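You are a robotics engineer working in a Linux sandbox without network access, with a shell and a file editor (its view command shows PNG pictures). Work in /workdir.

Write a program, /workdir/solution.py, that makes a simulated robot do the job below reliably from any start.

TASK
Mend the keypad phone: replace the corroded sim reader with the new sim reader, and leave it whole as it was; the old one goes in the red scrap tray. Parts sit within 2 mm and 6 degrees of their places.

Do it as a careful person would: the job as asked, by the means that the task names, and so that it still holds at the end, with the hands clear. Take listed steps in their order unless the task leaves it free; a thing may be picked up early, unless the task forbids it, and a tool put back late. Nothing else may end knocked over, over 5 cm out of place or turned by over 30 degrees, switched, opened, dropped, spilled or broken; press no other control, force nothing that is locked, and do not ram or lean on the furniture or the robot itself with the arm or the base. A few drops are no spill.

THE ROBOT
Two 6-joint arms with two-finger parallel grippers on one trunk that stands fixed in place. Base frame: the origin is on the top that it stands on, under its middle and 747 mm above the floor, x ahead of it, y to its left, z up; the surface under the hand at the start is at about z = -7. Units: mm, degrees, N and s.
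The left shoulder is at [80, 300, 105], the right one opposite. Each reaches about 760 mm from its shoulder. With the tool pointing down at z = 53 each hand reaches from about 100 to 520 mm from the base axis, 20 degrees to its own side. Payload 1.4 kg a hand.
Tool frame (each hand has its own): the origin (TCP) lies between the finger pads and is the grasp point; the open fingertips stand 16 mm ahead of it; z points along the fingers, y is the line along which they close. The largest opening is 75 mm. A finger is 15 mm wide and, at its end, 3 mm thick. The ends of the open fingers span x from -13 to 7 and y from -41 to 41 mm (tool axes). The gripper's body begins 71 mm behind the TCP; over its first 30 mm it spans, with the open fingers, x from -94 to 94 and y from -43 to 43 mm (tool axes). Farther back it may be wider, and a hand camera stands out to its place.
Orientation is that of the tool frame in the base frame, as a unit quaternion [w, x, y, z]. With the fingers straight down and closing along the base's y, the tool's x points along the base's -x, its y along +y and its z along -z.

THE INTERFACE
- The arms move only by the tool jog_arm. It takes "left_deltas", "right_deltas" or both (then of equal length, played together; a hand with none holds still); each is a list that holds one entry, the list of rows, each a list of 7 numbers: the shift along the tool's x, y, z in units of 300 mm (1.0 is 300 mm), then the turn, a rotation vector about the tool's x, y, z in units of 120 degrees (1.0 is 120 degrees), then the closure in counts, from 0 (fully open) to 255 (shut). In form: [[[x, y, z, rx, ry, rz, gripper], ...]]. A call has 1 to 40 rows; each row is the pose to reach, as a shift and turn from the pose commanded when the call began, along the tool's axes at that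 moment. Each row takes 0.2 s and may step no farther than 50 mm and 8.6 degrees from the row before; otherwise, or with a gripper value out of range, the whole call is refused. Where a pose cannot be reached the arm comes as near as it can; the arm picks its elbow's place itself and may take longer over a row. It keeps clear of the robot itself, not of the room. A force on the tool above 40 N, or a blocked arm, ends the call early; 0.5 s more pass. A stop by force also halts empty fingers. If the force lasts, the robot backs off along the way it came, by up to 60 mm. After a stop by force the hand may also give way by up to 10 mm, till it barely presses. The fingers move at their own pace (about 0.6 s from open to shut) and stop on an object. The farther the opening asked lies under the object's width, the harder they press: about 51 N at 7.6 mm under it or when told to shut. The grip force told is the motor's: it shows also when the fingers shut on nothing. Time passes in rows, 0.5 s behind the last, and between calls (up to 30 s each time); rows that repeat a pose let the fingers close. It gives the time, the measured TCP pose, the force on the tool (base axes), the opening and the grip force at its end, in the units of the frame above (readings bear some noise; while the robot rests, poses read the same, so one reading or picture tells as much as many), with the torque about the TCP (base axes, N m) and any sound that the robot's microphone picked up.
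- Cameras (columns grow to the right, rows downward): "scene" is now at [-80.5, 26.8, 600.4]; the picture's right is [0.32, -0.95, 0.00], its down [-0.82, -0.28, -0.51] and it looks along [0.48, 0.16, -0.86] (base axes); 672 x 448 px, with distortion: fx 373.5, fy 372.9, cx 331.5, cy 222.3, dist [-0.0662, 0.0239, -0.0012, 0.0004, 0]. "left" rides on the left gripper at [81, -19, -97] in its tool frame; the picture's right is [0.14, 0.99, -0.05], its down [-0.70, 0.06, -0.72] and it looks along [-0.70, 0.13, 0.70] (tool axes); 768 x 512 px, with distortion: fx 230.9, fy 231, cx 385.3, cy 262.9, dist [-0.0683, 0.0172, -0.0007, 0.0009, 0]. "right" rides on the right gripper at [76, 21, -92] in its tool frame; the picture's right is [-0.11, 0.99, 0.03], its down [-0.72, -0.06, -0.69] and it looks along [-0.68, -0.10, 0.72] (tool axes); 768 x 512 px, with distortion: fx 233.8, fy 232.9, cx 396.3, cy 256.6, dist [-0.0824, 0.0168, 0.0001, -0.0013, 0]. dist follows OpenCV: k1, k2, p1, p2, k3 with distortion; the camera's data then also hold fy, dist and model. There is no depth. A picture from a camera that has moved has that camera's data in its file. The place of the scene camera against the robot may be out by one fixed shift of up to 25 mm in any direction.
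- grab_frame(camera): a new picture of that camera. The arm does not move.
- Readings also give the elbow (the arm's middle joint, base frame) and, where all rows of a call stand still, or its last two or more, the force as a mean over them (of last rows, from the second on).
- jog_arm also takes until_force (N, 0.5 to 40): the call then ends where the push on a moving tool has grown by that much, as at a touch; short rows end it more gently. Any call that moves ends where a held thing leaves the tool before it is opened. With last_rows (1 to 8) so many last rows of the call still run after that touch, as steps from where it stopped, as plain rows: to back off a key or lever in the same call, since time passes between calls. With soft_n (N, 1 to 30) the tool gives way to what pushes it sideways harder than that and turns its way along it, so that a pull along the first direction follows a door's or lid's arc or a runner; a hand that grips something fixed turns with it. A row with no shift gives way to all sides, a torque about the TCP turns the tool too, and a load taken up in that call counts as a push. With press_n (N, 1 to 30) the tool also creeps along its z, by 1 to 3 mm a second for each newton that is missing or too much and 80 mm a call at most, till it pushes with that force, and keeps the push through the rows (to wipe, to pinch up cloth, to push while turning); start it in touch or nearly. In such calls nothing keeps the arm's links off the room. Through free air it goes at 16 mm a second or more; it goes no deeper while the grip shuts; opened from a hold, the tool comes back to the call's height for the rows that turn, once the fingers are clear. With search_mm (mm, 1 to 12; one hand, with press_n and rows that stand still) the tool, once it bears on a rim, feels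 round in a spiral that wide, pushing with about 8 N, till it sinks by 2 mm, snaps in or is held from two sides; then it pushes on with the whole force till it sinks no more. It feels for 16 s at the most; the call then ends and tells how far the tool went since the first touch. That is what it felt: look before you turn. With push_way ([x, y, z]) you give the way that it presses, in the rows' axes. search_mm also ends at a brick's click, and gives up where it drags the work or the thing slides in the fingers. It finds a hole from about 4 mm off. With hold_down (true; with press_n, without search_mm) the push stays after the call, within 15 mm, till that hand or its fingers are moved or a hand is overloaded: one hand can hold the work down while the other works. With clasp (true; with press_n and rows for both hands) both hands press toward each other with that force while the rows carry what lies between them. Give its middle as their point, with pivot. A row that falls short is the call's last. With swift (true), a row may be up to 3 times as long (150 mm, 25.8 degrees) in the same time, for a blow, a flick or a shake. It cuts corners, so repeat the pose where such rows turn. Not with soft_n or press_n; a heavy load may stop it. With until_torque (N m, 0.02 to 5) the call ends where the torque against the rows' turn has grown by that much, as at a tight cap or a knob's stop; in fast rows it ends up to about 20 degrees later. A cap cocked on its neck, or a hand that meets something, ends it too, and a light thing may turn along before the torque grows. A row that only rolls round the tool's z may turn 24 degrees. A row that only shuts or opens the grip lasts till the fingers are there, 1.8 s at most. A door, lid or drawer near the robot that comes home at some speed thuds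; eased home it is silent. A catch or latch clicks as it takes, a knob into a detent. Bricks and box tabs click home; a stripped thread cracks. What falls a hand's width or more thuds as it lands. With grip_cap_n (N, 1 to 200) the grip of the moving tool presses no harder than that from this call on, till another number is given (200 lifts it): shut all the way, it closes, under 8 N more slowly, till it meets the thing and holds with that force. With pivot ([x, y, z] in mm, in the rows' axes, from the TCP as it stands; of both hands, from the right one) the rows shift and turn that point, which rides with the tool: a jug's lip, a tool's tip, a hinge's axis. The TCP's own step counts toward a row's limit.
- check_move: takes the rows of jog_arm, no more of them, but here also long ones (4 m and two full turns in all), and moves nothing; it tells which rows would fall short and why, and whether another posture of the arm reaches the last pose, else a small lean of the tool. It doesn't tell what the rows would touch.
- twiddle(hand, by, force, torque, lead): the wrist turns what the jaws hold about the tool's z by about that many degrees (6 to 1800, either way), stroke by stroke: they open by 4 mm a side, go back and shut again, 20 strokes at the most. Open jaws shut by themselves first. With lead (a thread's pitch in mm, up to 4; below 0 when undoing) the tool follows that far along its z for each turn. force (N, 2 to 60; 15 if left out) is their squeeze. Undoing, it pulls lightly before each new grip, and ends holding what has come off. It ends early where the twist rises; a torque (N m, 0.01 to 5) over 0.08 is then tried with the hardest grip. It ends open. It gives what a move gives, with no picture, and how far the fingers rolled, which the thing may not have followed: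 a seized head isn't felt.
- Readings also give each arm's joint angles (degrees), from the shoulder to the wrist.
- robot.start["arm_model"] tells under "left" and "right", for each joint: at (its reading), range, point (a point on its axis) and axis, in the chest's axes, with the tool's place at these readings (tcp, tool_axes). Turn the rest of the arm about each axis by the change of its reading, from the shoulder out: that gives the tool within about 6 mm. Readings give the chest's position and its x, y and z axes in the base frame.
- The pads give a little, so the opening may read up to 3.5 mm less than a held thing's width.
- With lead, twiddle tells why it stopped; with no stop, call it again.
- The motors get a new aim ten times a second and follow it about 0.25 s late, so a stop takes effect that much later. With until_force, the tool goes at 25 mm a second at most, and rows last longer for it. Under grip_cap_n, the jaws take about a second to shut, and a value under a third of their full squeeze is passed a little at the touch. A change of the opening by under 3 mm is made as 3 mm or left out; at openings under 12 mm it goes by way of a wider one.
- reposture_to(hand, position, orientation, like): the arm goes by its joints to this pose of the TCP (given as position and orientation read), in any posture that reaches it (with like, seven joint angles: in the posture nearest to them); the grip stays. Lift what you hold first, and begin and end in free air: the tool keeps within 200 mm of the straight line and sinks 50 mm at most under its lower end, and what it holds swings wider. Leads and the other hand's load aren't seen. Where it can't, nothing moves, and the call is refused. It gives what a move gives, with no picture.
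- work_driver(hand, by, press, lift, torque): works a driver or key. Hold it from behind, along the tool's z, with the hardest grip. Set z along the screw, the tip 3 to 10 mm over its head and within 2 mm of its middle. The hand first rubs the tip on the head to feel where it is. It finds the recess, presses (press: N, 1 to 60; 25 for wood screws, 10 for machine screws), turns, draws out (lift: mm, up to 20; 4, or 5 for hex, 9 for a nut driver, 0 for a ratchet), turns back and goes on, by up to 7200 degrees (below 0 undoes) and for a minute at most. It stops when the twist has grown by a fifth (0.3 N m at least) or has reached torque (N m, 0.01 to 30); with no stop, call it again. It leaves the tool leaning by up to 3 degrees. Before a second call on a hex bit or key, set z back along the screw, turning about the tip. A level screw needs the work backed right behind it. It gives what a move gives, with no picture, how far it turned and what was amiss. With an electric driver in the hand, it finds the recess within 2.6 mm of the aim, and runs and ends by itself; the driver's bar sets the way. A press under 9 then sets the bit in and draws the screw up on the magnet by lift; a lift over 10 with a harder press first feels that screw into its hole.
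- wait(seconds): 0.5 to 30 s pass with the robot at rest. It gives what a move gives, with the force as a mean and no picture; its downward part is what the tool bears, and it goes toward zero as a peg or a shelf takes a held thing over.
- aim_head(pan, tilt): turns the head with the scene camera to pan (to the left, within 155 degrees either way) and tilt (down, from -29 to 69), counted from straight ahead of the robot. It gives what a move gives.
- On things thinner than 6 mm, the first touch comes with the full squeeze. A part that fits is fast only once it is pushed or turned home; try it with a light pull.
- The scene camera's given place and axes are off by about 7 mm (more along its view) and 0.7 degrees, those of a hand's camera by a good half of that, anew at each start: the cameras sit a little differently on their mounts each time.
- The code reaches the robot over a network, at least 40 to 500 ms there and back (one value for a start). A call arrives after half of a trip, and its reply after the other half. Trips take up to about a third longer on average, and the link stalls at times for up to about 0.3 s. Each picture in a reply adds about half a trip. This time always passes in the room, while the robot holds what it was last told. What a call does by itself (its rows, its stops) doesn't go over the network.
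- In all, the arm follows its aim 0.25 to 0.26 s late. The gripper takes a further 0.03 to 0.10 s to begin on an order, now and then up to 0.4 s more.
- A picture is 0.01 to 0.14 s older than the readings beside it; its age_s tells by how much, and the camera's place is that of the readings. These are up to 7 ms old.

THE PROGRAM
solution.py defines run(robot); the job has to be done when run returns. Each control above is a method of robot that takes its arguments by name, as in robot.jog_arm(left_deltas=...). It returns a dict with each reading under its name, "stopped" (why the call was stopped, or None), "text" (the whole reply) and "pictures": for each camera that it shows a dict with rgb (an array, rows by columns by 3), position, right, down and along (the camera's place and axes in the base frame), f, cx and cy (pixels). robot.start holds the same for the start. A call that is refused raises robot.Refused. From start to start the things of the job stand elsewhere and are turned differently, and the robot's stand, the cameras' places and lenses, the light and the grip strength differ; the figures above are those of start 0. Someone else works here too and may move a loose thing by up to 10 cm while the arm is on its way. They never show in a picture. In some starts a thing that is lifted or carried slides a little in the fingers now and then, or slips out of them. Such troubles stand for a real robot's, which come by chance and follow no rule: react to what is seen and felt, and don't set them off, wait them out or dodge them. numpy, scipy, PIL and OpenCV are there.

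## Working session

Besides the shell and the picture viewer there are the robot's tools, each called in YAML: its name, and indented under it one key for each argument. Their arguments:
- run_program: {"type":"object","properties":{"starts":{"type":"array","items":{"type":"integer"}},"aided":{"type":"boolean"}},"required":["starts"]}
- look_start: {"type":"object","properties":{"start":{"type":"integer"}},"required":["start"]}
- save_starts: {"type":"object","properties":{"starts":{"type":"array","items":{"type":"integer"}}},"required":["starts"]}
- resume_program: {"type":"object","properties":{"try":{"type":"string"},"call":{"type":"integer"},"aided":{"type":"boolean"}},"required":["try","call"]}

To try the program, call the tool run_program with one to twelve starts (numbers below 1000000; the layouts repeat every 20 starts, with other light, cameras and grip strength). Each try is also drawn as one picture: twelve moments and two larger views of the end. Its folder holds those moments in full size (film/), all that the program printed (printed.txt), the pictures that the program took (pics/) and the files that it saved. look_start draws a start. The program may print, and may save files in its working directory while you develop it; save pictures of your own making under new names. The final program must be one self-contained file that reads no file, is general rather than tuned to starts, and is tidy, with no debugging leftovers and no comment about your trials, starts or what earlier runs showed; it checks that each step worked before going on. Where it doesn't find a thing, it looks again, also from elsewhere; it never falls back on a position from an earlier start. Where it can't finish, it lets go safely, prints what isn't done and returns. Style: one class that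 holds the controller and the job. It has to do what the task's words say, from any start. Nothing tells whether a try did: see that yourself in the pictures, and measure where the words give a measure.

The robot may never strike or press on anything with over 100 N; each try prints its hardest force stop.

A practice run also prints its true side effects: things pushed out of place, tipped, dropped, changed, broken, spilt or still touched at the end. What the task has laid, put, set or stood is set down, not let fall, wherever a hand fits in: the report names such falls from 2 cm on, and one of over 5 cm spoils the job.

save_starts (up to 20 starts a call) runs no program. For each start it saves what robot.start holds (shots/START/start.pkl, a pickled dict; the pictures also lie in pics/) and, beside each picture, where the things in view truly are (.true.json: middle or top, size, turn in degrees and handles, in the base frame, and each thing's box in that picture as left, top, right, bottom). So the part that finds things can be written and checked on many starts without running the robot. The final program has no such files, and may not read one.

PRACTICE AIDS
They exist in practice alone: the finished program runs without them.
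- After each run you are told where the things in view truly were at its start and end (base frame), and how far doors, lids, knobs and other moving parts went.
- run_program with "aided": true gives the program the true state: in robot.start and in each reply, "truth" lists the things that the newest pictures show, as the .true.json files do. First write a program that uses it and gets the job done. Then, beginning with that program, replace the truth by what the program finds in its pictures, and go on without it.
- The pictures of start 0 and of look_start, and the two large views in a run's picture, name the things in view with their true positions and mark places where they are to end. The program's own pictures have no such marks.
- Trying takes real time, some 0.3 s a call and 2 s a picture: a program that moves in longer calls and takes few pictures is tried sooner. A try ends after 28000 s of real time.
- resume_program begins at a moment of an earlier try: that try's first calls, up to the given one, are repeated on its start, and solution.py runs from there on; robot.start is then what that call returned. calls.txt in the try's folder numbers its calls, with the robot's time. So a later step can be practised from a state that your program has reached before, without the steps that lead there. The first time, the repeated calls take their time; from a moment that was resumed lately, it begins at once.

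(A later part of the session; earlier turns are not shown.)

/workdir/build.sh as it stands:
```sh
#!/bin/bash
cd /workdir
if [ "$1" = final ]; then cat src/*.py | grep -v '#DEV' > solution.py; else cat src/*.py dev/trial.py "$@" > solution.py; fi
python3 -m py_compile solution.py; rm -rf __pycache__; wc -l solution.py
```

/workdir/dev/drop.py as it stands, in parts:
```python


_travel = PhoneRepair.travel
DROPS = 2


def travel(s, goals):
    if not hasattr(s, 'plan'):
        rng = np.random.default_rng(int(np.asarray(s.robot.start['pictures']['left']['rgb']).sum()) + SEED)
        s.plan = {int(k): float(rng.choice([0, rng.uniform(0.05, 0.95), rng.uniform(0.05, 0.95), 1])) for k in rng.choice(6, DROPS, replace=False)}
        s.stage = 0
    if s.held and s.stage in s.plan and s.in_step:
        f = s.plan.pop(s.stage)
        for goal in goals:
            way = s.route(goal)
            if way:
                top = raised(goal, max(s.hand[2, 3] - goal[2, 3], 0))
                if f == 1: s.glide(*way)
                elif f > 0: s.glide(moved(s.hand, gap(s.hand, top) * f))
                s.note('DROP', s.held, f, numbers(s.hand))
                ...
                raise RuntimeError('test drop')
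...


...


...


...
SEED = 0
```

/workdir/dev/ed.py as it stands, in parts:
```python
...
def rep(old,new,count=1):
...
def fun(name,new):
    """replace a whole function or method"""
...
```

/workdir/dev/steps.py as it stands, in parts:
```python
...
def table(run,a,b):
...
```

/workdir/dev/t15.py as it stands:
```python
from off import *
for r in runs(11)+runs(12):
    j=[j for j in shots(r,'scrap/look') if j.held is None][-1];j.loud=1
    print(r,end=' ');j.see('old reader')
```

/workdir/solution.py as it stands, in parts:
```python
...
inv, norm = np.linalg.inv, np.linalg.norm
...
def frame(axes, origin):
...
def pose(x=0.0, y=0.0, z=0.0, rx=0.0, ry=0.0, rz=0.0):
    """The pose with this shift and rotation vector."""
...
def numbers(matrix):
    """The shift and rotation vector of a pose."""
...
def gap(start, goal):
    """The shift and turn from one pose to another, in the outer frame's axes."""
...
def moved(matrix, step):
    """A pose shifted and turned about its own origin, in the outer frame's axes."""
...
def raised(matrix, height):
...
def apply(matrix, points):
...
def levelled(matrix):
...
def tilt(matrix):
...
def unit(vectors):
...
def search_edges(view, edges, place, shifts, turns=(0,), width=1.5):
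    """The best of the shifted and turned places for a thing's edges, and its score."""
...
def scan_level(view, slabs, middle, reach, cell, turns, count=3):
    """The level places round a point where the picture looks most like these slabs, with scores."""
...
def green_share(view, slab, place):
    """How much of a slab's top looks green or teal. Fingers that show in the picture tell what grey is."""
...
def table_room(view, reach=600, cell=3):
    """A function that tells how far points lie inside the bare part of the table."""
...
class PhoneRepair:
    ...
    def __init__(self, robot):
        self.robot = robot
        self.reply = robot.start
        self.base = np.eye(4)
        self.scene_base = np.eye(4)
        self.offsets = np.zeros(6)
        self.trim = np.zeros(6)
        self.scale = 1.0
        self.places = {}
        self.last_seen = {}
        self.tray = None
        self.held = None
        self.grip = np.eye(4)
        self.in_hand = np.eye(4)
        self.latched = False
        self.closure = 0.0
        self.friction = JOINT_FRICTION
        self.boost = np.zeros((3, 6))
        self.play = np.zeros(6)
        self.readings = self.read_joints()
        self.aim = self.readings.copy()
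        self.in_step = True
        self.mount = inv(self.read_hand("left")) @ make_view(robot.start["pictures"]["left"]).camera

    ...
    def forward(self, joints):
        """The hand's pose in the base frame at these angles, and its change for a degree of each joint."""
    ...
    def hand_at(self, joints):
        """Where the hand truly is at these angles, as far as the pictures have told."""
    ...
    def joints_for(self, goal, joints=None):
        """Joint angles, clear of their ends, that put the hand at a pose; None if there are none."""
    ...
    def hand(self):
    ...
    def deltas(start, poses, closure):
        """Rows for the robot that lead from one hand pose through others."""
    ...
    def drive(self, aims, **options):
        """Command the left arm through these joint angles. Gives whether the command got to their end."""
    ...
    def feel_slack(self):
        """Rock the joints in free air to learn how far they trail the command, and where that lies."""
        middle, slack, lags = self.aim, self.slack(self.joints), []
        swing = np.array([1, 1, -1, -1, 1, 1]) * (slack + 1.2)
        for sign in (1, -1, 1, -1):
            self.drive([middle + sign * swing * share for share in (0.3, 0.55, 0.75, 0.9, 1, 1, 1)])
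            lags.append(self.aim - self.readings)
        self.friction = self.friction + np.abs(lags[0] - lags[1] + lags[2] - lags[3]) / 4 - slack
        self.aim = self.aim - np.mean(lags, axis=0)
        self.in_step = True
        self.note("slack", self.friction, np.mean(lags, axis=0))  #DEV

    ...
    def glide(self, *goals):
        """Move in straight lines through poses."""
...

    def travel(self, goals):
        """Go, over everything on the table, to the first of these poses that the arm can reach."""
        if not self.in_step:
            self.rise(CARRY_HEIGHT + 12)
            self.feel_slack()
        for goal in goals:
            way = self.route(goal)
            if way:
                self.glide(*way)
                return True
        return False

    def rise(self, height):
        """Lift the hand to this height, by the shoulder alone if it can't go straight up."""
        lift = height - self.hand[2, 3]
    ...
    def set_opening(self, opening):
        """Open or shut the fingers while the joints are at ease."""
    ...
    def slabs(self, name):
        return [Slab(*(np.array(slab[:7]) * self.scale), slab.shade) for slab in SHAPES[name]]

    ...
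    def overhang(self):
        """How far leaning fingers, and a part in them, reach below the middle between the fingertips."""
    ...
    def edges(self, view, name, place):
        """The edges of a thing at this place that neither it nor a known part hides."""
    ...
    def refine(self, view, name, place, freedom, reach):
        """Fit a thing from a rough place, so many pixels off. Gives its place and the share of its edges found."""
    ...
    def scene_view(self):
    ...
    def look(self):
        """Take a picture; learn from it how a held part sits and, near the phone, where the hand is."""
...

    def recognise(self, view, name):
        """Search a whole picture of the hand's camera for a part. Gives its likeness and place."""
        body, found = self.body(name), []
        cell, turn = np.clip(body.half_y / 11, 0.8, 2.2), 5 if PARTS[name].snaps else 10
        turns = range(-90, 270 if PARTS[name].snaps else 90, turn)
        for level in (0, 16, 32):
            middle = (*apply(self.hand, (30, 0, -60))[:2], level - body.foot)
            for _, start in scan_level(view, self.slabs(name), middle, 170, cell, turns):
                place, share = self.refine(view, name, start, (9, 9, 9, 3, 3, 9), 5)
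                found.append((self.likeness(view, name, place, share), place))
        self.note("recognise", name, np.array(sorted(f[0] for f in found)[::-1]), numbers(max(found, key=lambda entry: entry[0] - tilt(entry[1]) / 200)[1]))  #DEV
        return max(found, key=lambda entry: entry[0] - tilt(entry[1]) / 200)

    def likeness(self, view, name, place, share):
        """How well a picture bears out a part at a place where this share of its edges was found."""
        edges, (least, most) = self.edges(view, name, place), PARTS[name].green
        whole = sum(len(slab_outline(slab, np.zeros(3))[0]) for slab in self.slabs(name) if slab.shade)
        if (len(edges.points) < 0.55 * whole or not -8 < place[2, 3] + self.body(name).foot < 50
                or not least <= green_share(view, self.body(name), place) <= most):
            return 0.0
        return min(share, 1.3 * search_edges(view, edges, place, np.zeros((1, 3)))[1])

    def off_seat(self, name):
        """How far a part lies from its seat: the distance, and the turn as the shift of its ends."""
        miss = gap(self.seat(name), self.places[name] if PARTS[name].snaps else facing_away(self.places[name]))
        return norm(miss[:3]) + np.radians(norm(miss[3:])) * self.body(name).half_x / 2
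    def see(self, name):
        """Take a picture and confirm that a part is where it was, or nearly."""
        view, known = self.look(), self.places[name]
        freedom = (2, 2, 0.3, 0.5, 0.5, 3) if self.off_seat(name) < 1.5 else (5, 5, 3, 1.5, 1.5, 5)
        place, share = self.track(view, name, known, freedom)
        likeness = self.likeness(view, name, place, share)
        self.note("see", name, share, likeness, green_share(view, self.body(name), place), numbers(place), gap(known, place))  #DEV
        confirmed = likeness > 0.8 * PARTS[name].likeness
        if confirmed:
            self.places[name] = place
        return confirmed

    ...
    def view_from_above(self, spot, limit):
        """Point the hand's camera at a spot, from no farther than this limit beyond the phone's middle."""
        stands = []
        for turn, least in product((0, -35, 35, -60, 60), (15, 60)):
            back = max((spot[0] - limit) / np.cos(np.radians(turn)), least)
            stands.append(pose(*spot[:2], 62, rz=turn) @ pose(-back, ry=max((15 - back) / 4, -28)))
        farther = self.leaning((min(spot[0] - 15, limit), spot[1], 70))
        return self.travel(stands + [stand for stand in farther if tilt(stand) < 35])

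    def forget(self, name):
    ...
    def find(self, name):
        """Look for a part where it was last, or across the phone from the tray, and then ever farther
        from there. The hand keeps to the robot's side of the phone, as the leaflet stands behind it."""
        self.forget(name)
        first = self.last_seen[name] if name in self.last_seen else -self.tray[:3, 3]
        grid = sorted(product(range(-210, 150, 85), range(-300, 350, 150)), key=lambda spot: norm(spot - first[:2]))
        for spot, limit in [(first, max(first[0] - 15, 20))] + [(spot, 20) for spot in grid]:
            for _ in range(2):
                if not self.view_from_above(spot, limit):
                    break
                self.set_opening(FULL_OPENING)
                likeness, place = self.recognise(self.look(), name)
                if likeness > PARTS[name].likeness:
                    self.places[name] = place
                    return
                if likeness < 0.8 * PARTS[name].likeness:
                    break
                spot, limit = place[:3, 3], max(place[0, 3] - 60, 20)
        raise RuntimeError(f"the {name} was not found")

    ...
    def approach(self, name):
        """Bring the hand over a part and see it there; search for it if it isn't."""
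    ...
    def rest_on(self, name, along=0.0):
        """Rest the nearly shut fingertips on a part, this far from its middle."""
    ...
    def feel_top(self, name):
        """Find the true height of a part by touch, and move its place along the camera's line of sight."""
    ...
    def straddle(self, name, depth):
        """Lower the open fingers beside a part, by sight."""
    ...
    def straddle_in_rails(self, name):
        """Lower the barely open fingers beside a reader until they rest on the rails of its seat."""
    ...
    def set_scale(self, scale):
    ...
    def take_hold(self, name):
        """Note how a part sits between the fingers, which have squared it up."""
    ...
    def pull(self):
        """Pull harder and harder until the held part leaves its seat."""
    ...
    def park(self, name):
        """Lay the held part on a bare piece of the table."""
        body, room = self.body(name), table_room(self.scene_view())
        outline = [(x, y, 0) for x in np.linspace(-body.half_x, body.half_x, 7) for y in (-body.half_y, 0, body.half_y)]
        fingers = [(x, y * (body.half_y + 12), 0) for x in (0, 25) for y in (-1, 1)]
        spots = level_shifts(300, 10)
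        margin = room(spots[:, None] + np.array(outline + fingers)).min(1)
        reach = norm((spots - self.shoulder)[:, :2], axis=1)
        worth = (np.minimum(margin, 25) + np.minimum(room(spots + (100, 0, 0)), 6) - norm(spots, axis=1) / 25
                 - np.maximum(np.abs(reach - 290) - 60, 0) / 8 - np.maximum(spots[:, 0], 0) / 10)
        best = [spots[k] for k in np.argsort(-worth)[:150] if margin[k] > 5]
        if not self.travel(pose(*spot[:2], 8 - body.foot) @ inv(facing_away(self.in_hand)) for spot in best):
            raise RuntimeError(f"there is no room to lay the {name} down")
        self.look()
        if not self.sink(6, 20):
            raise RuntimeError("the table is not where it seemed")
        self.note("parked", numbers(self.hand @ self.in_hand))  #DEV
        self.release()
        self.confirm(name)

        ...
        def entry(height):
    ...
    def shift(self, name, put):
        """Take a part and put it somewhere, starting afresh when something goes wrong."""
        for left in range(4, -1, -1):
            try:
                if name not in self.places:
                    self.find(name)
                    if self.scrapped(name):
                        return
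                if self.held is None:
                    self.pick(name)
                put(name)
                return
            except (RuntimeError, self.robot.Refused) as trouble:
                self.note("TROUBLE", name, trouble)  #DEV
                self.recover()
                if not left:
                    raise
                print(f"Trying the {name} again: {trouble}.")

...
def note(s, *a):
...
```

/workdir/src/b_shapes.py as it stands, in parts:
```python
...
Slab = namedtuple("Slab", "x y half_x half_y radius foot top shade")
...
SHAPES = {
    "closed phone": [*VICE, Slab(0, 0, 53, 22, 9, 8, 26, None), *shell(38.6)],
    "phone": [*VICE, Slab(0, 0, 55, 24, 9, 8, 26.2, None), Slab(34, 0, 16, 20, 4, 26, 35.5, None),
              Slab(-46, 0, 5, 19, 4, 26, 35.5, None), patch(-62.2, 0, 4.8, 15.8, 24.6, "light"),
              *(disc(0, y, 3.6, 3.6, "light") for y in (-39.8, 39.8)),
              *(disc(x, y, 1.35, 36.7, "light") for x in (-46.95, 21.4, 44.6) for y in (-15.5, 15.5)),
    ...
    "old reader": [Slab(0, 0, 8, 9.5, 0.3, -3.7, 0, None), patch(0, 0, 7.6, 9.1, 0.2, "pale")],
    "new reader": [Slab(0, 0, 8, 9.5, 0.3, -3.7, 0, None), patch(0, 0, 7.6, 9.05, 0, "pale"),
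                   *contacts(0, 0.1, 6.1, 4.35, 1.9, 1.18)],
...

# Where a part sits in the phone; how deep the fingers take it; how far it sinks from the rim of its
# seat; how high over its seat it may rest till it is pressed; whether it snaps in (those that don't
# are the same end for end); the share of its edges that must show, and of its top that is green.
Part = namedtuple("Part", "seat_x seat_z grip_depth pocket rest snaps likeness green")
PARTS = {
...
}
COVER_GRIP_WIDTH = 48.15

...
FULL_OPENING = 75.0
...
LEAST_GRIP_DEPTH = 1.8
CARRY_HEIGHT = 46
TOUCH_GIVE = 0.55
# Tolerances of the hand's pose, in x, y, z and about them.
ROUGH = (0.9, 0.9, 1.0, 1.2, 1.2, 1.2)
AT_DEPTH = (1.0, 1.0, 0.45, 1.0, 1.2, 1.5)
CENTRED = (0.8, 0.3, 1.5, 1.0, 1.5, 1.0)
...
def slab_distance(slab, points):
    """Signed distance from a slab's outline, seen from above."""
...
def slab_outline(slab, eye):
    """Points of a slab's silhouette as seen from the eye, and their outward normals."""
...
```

View /workdir/v/a.png

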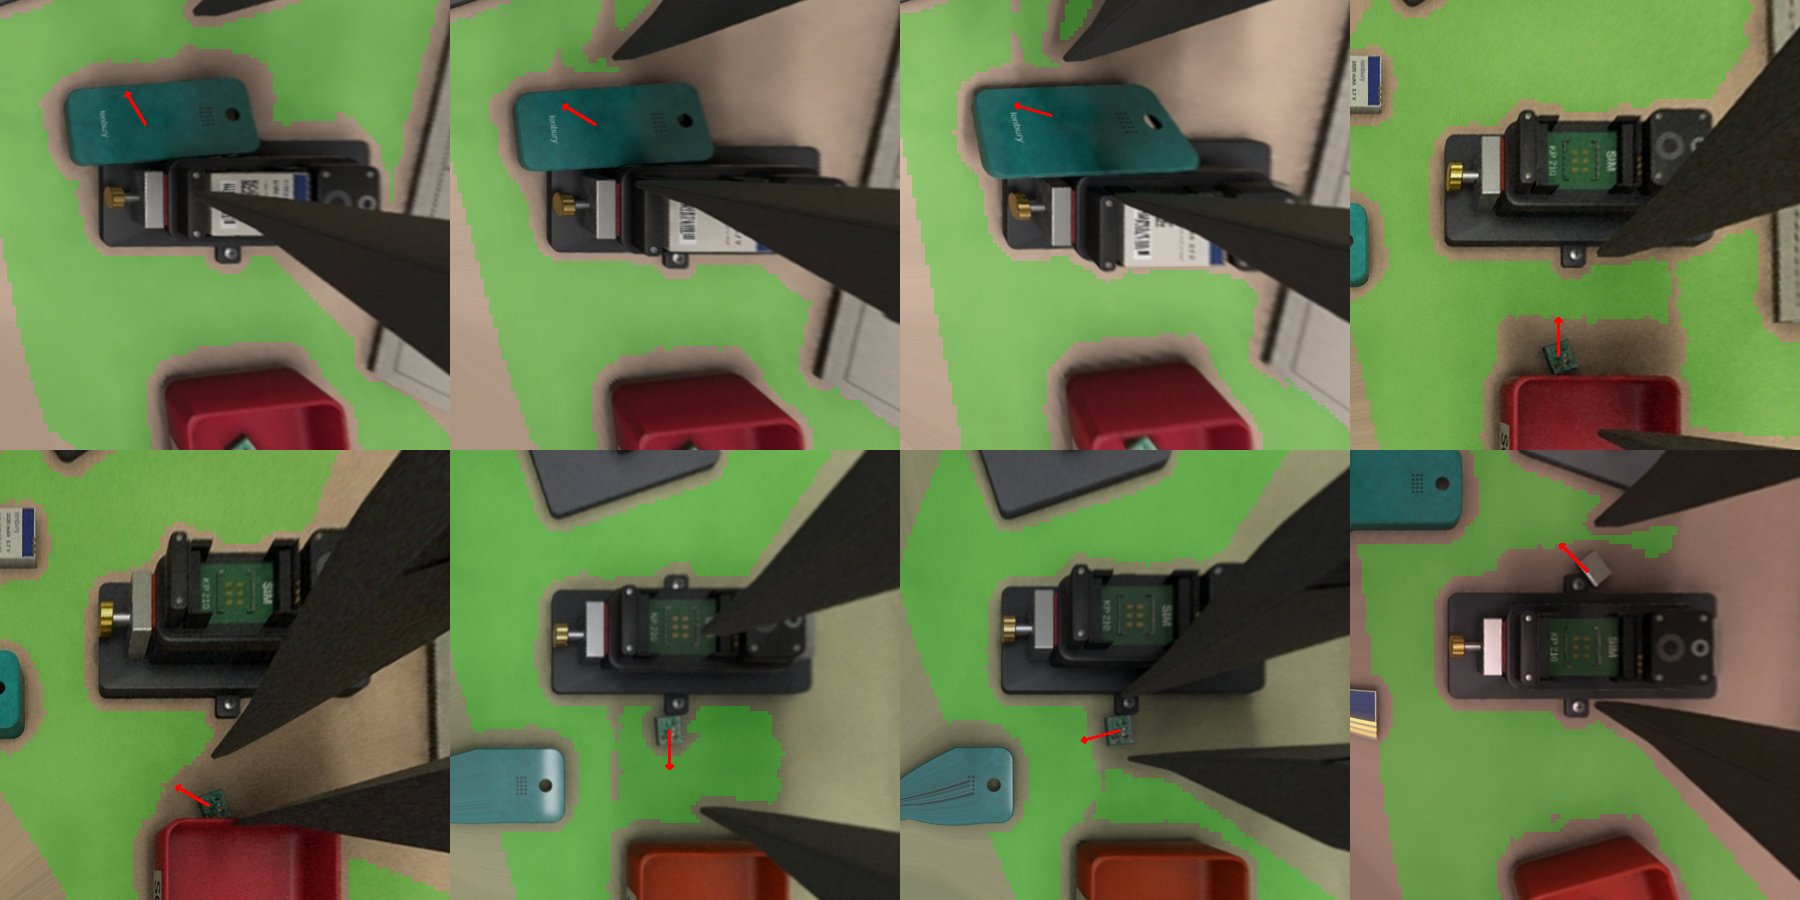

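```bash
cd /workdir && cat > /tmp/e.py <<'E'
from ed import *
# shapes / looks
rep('''    "new reader": [Slab(''','''    "fallen old reader": [Slab(0, 0, 8, 9.5, 0.3, -3.7, 0, "teal")],
    "new reader": [Slab(''')
s=open('/workdir/src/b_shapes.py').read();a=s.index('# Where a part sits in the phone');b=s.index('COVER_GRIP_WIDTH')
s=s[:a]+'''# For each shape of a part, the share of its edges that must show, and the least and the greatest
# share of its top that is green.
LOOKS = {"cover": (0.62, 0.4, 1), "battery": (0.64, 0, 0.45), "old reader": (0.86, 0.3, 0.85),
         "fallen old reader": (0.72, 0.3, 1), "new reader": (0.74, 0, 0.1)}

# Where a part sits in the phone; how deep the fingers take it; how far it sinks from the rim of its
# seat; how high over its seat it may rest till it is pressed; whether it snaps in (those that don't
# are the same end for end).
Part = namedtuple("Part", "seat_x seat_z grip_depth pocket rest snaps")
PARTS = {
    "cover": Part(0, 38.6, 7, 10.5, 3, True),
    "battery": Part(-13.3, 36.65, 4, 3, 2.5, True),
    "old reader": Part(-13.5, 31.1, 2.6, 1.7, 1.1, False),
    "new reader": Part(-13.5, 31.1, 2.45, 1.7, 1.1, False),
}
'''+s[b:]
open('/workdir/src/b_shapes.py','w').write(s)
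rep('''        self.last_seen = {}
''','''        self.shapes = {name: name for name in SHAPES}
        self.last_seen = {}
''')
rep('for slab in SHAPES[name]]','for slab in SHAPES[self.shapes[name]]]')
fun('recognise','''
    def recognise(self, view, name):
        """Search a whole picture of the hand's camera for a part, in each shape that it may show.
        Gives its likeness and place."""
        body, found = self.body(name), []
        cell = np.clip(body.half_y / 11, 0.8, 2.2)
        turns = range(-90, 270, 5) if PARTS[name].snaps else range(-90, 90, 10)
        for shape, level in product([shape for shape in LOOKS if shape.endswith(name)], (0, 16, 32)):
            self.shapes[name] = shape
            middle = (*apply(self.hand, (30, 0, -60))[:2], level - body.foot)
            for _, start in scan_level(view, self.slabs(name), middle, 170, cell, turns):
                place, share = self.refine(view, name, start, (9, 9, 9, 3, 3, 9), 5)
                found.append((self.likeness(view, name, place, share), place, shape))
        likeness, place, self.shapes[name] = max(found, key=lambda entry: entry[0] - tilt(entry[1]) / 150)
        self.note("recognise", self.shapes[name], np.array(sorted(f[0] for f in found)[:-6:-1]), numbers(place))  #DEV
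        return likeness, place
''')
fun('likeness','''
    def likeness(self, view, name, place, share):
        """How well a picture bears out a part at a place where this share of its edges was found.
        From 1 on, it counts as found."""
        edges, (needed, least, most) = self.edges(view, name, place), LOOKS[self.shapes[name]]
        whole = sum(len(slab_outline(slab, np.zeros(3))[0]) for slab in self.slabs(name) if slab.shade)
        lowest = 15 if slab_distance(self.body("cover"), place[:3, 3]) < -6 else -8
        if (len(edges.points) < 0.55 * whole or not lowest < place[2, 3] + self.body(name).foot < 50
                or not least <= green_share(view, self.body(name), place) <= most):
            return 0.0
        return min(share, 1.3 * search_edges(view, edges, place, np.zeros((1, 3)))[1]) / needed
''')
rep('''        confirmed = likeness > 0.8 * PARTS[name].likeness
''','''        confirmed = likeness > 0.75
''')
rep('''                if not self.view_from_above(spot, limit):
                    break
                self.set_opening(FULL_OPENING)
''','''                if not self.view_from_above(spot, limit):
                    break
''')
rep('if likeness > PARTS[name].likeness:','if likeness > 1:')
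rep('if likeness < 0.8 * PARTS[name].likeness:','if likeness < 0.8:')
rep('''        """Point the hand's camera at a spot, from no farther than this limit beyond the phone's middle."""''',
'''        """Point the hand's camera at a spot, from no farther than this limit beyond the phone's middle.
        Gives whether the arm got there."""''')
rep('''        return self.travel(stands + [stand for stand in farther if tilt(stand) < 35])
''','''        try:
            there = self.travel(stands + [stand for stand in farther if 10 < tilt(stand) < 35])
        except RuntimeError:
            return False
        if there:
            self.set_opening(FULL_OPENING)
        return there
''')
# motion
rep('''            self.drive([middle + sign * swing * share for share in (0.3, 0.55, 0.75, 0.9, 1, 1, 1)])
''','''            if not self.drive([middle + sign * swing * share for share in (0.3, 0.55, 0.75, 0.9, 1, 1, 1)]):
                return
''')
fun('route','''
    def route(self, goal, detour):
        """Waypoints that rise, cross over, bowed away from the trunk by this detour, and come down to
        a pose; None if the arm can't follow them."""
        start, clear = self.hand, CARRY_HEIGHT + self.overhang()
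        up, over = (raised(end, max(clear - end[2, 3], 0)) for end in (start, goal))
        there = self.joints_for(over)
        if there is None:
            return None
        middle = (up[:3, 3] + over[:3, 3]) / 2 + detour * self.base[:3, 0]
        outward = (middle - self.shoulder)[:2]
        way = [up, over, goal]
        if norm(gap(up, over)) > 60:
            middle += (*unit(outward) * max(180 - norm(outward), 0), 0 if self.held else 20)
            way.insert(1, frame(self.hand_at((self.joints + there) / 2)[:3, :3], middle))
        way = [point for last, point in zip([start] + way, way) if norm(gap(last, point)) > 1e-6] or [goal]
        return way if (not detour or middle[0] < LEAFLET_LIMIT) and self.can_follow(way) else None

    def can_follow(self, way):
        """Whether the straight lines through these poses are in reach and clear of the robot itself."""
        path, joints = [], self.joints
        for last, point in zip([self.hand] + way, way):
            step = gap(last, point)
            count = min(int(norm(step[:3]) / 35) + 1, 10)
            for k in range(count):
                joints = self.joints_for(moved(last, step * (k + 1) / count), joints)
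                if joints is None:
                    return False
                path.append(self.forward(joints)[0])
        rows = self.deltas(self.forward(self.aim)[0], path, self.closure)
        return "every row is in reach" in self.robot.check_move(left_deltas=rows)["text"]
''')
fun('travel','''
    def travel(self, goals):
        """Go, over everything on the table, to the first of these poses that the arm can reach."""
        if not self.in_step:
            self.rise(CARRY_HEIGHT + 12)
            self.glide(pose(*np.clip(-self.hand[:2, 3], -25, 25)) @ self.hand)
            self.feel_slack()
        for goal in goals:
            way = self.route(goal, 0) or self.route(goal, 80)
            if way:
                self.glide(*way)
                return True
        return False
''')
rep('''TOUCH_GIVE = 0.55
''','''TOUCH_GIVE = 0.55
# The leaflet stands behind the phone; unless a part lies there, the hand stays short of this x.
LEAFLET_LIMIT = 20
''')
rep('''        for spot, limit in [(first, max(first[0] - 15, 20))] + [(spot, 20) for spot in grid]:''',
'''        for spot, limit in [(first, first[0] - 15)] + [(spot, LEAFLET_LIMIT) for spot in grid]:''')
rep('if not self.view_from_above(spot, limit):','if not self.view_from_above(spot, max(limit, LEAFLET_LIMIT)):')
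rep('spot, limit = place[:3, 3], max(place[0, 3] - 60, 20)','spot, limit = place[:3, 3], place[0, 3] - 60')
rep('''        """Look for a part where it was last, or across the phone from the tray, and then ever farther
        from there. The hand keeps to the robot's side of the phone, as the leaflet stands behind it."""''',
'''        """Look for a part where it was last, or across the phone from the tray, and then ever farther
        from there."""''')
# handling
fun('pick','''
    def depth_on(self, name):
        """How far the fingertips reach under a part's top."""
        return (inv(self.hand) @ self.places[name])[2, 3]

    def grasp(self, name, seated):
        """Shut the fingers on a part. Gives whether they got a good hold of it."""
        width, depth = 2 * self.body(name).half_y, PARTS[name].grip_depth
        for left in (2, 1, 0):
            if seated and not PARTS[name].snaps:
                self.straddle_in_rails(name)
            else:
                self.straddle(name, depth)
            if not seated and self.depth_on(name) < depth / 3:
                return False
            self.set_opening(0)
            self.note("grip", name, width, depth)  #DEV
            excess = self.opening + 0.5 - width
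            if abs(excess) > 0.6 + width / 25:
                depth -= np.sign(excess)
            elif not left or self.depth_on(name) > LEAST_GRIP_DEPTH:
                return True
            self.set_opening(width + 11)
            self.rise(self.places[name][2, 3] + 6)
            if not seated and abs(excess) > 3:
                break
        return False

    def slide_clear(self, name):
        """Draw a part that has fallen against something out onto the bare table, with the fingertips on it."""
        place, body = self.places[name], self.body(name)
        rim, normals = slab_outline(body, np.zeros(3))
        if apply(place, rim)[:, 2].min() + body.foot > 10 or not self.view_from_above(place[:3, 3], place[0, 3]):
            return
        room, around = table_room(self.look()), apply(place, rim + 6 * normals)
        ways = apply_turns = [apply(pose(rz=turn), (28, 0, 0)) for turn in range(0, 360, 15)]
        way = max(ways, key=lambda shift: np.minimum(room(around + shift), 10).mean())
        self.approach(name)
        self.rest_on(name)
        slide = pose(*way[:2], -body.foot - self.hand[2, 3])
        self.note("slide", name, way)  #DEV
        self.glide(raised(self.hand, -4), raised(slide @ levelled(self.hand), -5))
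        self.note("slid", name)  #DEV
        self.places[name] = slide @ levelled(self.places[name])

    def pick(self, name):
        """Take a part, from its seat or from where it lies."""
        self.approach(name)
        if self.off_seat(name) > 1.5:
            self.feel_top(name)
        seated = self.off_seat(name) < 2.5
        if not self.grasp(name, seated):
            self.slide_clear(name)
            raise RuntimeError(f"the fingers got no hold of the {name}")
        if name == "cover" and self.tray is None:
            self.set_scale(self.opening / COVER_GRIP_WIDTH)
        self.take_hold(name)
        if seated:
            self.pull()
        self.rise(CARRY_HEIGHT + self.overhang())
        self.look()
'''.replace('ways = apply_turns =','ways ='))
rep('''        body, room = self.body(name), table_room(self.scene_view())
''','''        if norm(self.hand[:2, 3]) > 60:
            self.travel([pose(z=CARRY_HEIGHT + self.overhang())])
        body, room = self.body(name), table_room(self.scene_view())
''')
rep('''        """Lay the held part on a bare piece of the table."""''','''        """Lay the held part on a bare piece of the table, chosen while the arm is over the phone."""''')
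rep('for left in range(4, -1, -1):','for left in range(6, -1, -1):')
E
./py.sh /tmp/e.py && ./build.sh dev/drop.py && grep -n "likeness" src/*.py | grep PARTS; ./py.sh dev/t15.py | head -2 | cut -c1-80; python3 -m pyflakes solution.py 2>&1 | head
```

```text
1441 solution.py
011_start0 see old reader 1.0 1.16 0.62 [   5.28 -175.02    6.11    1.48   -1.02
011_start1 see old reader 1.0 1.16 0.61 [   3.65 -191.1     4.02    0.17   -1.26
python3.13: No module named pyflakes
```

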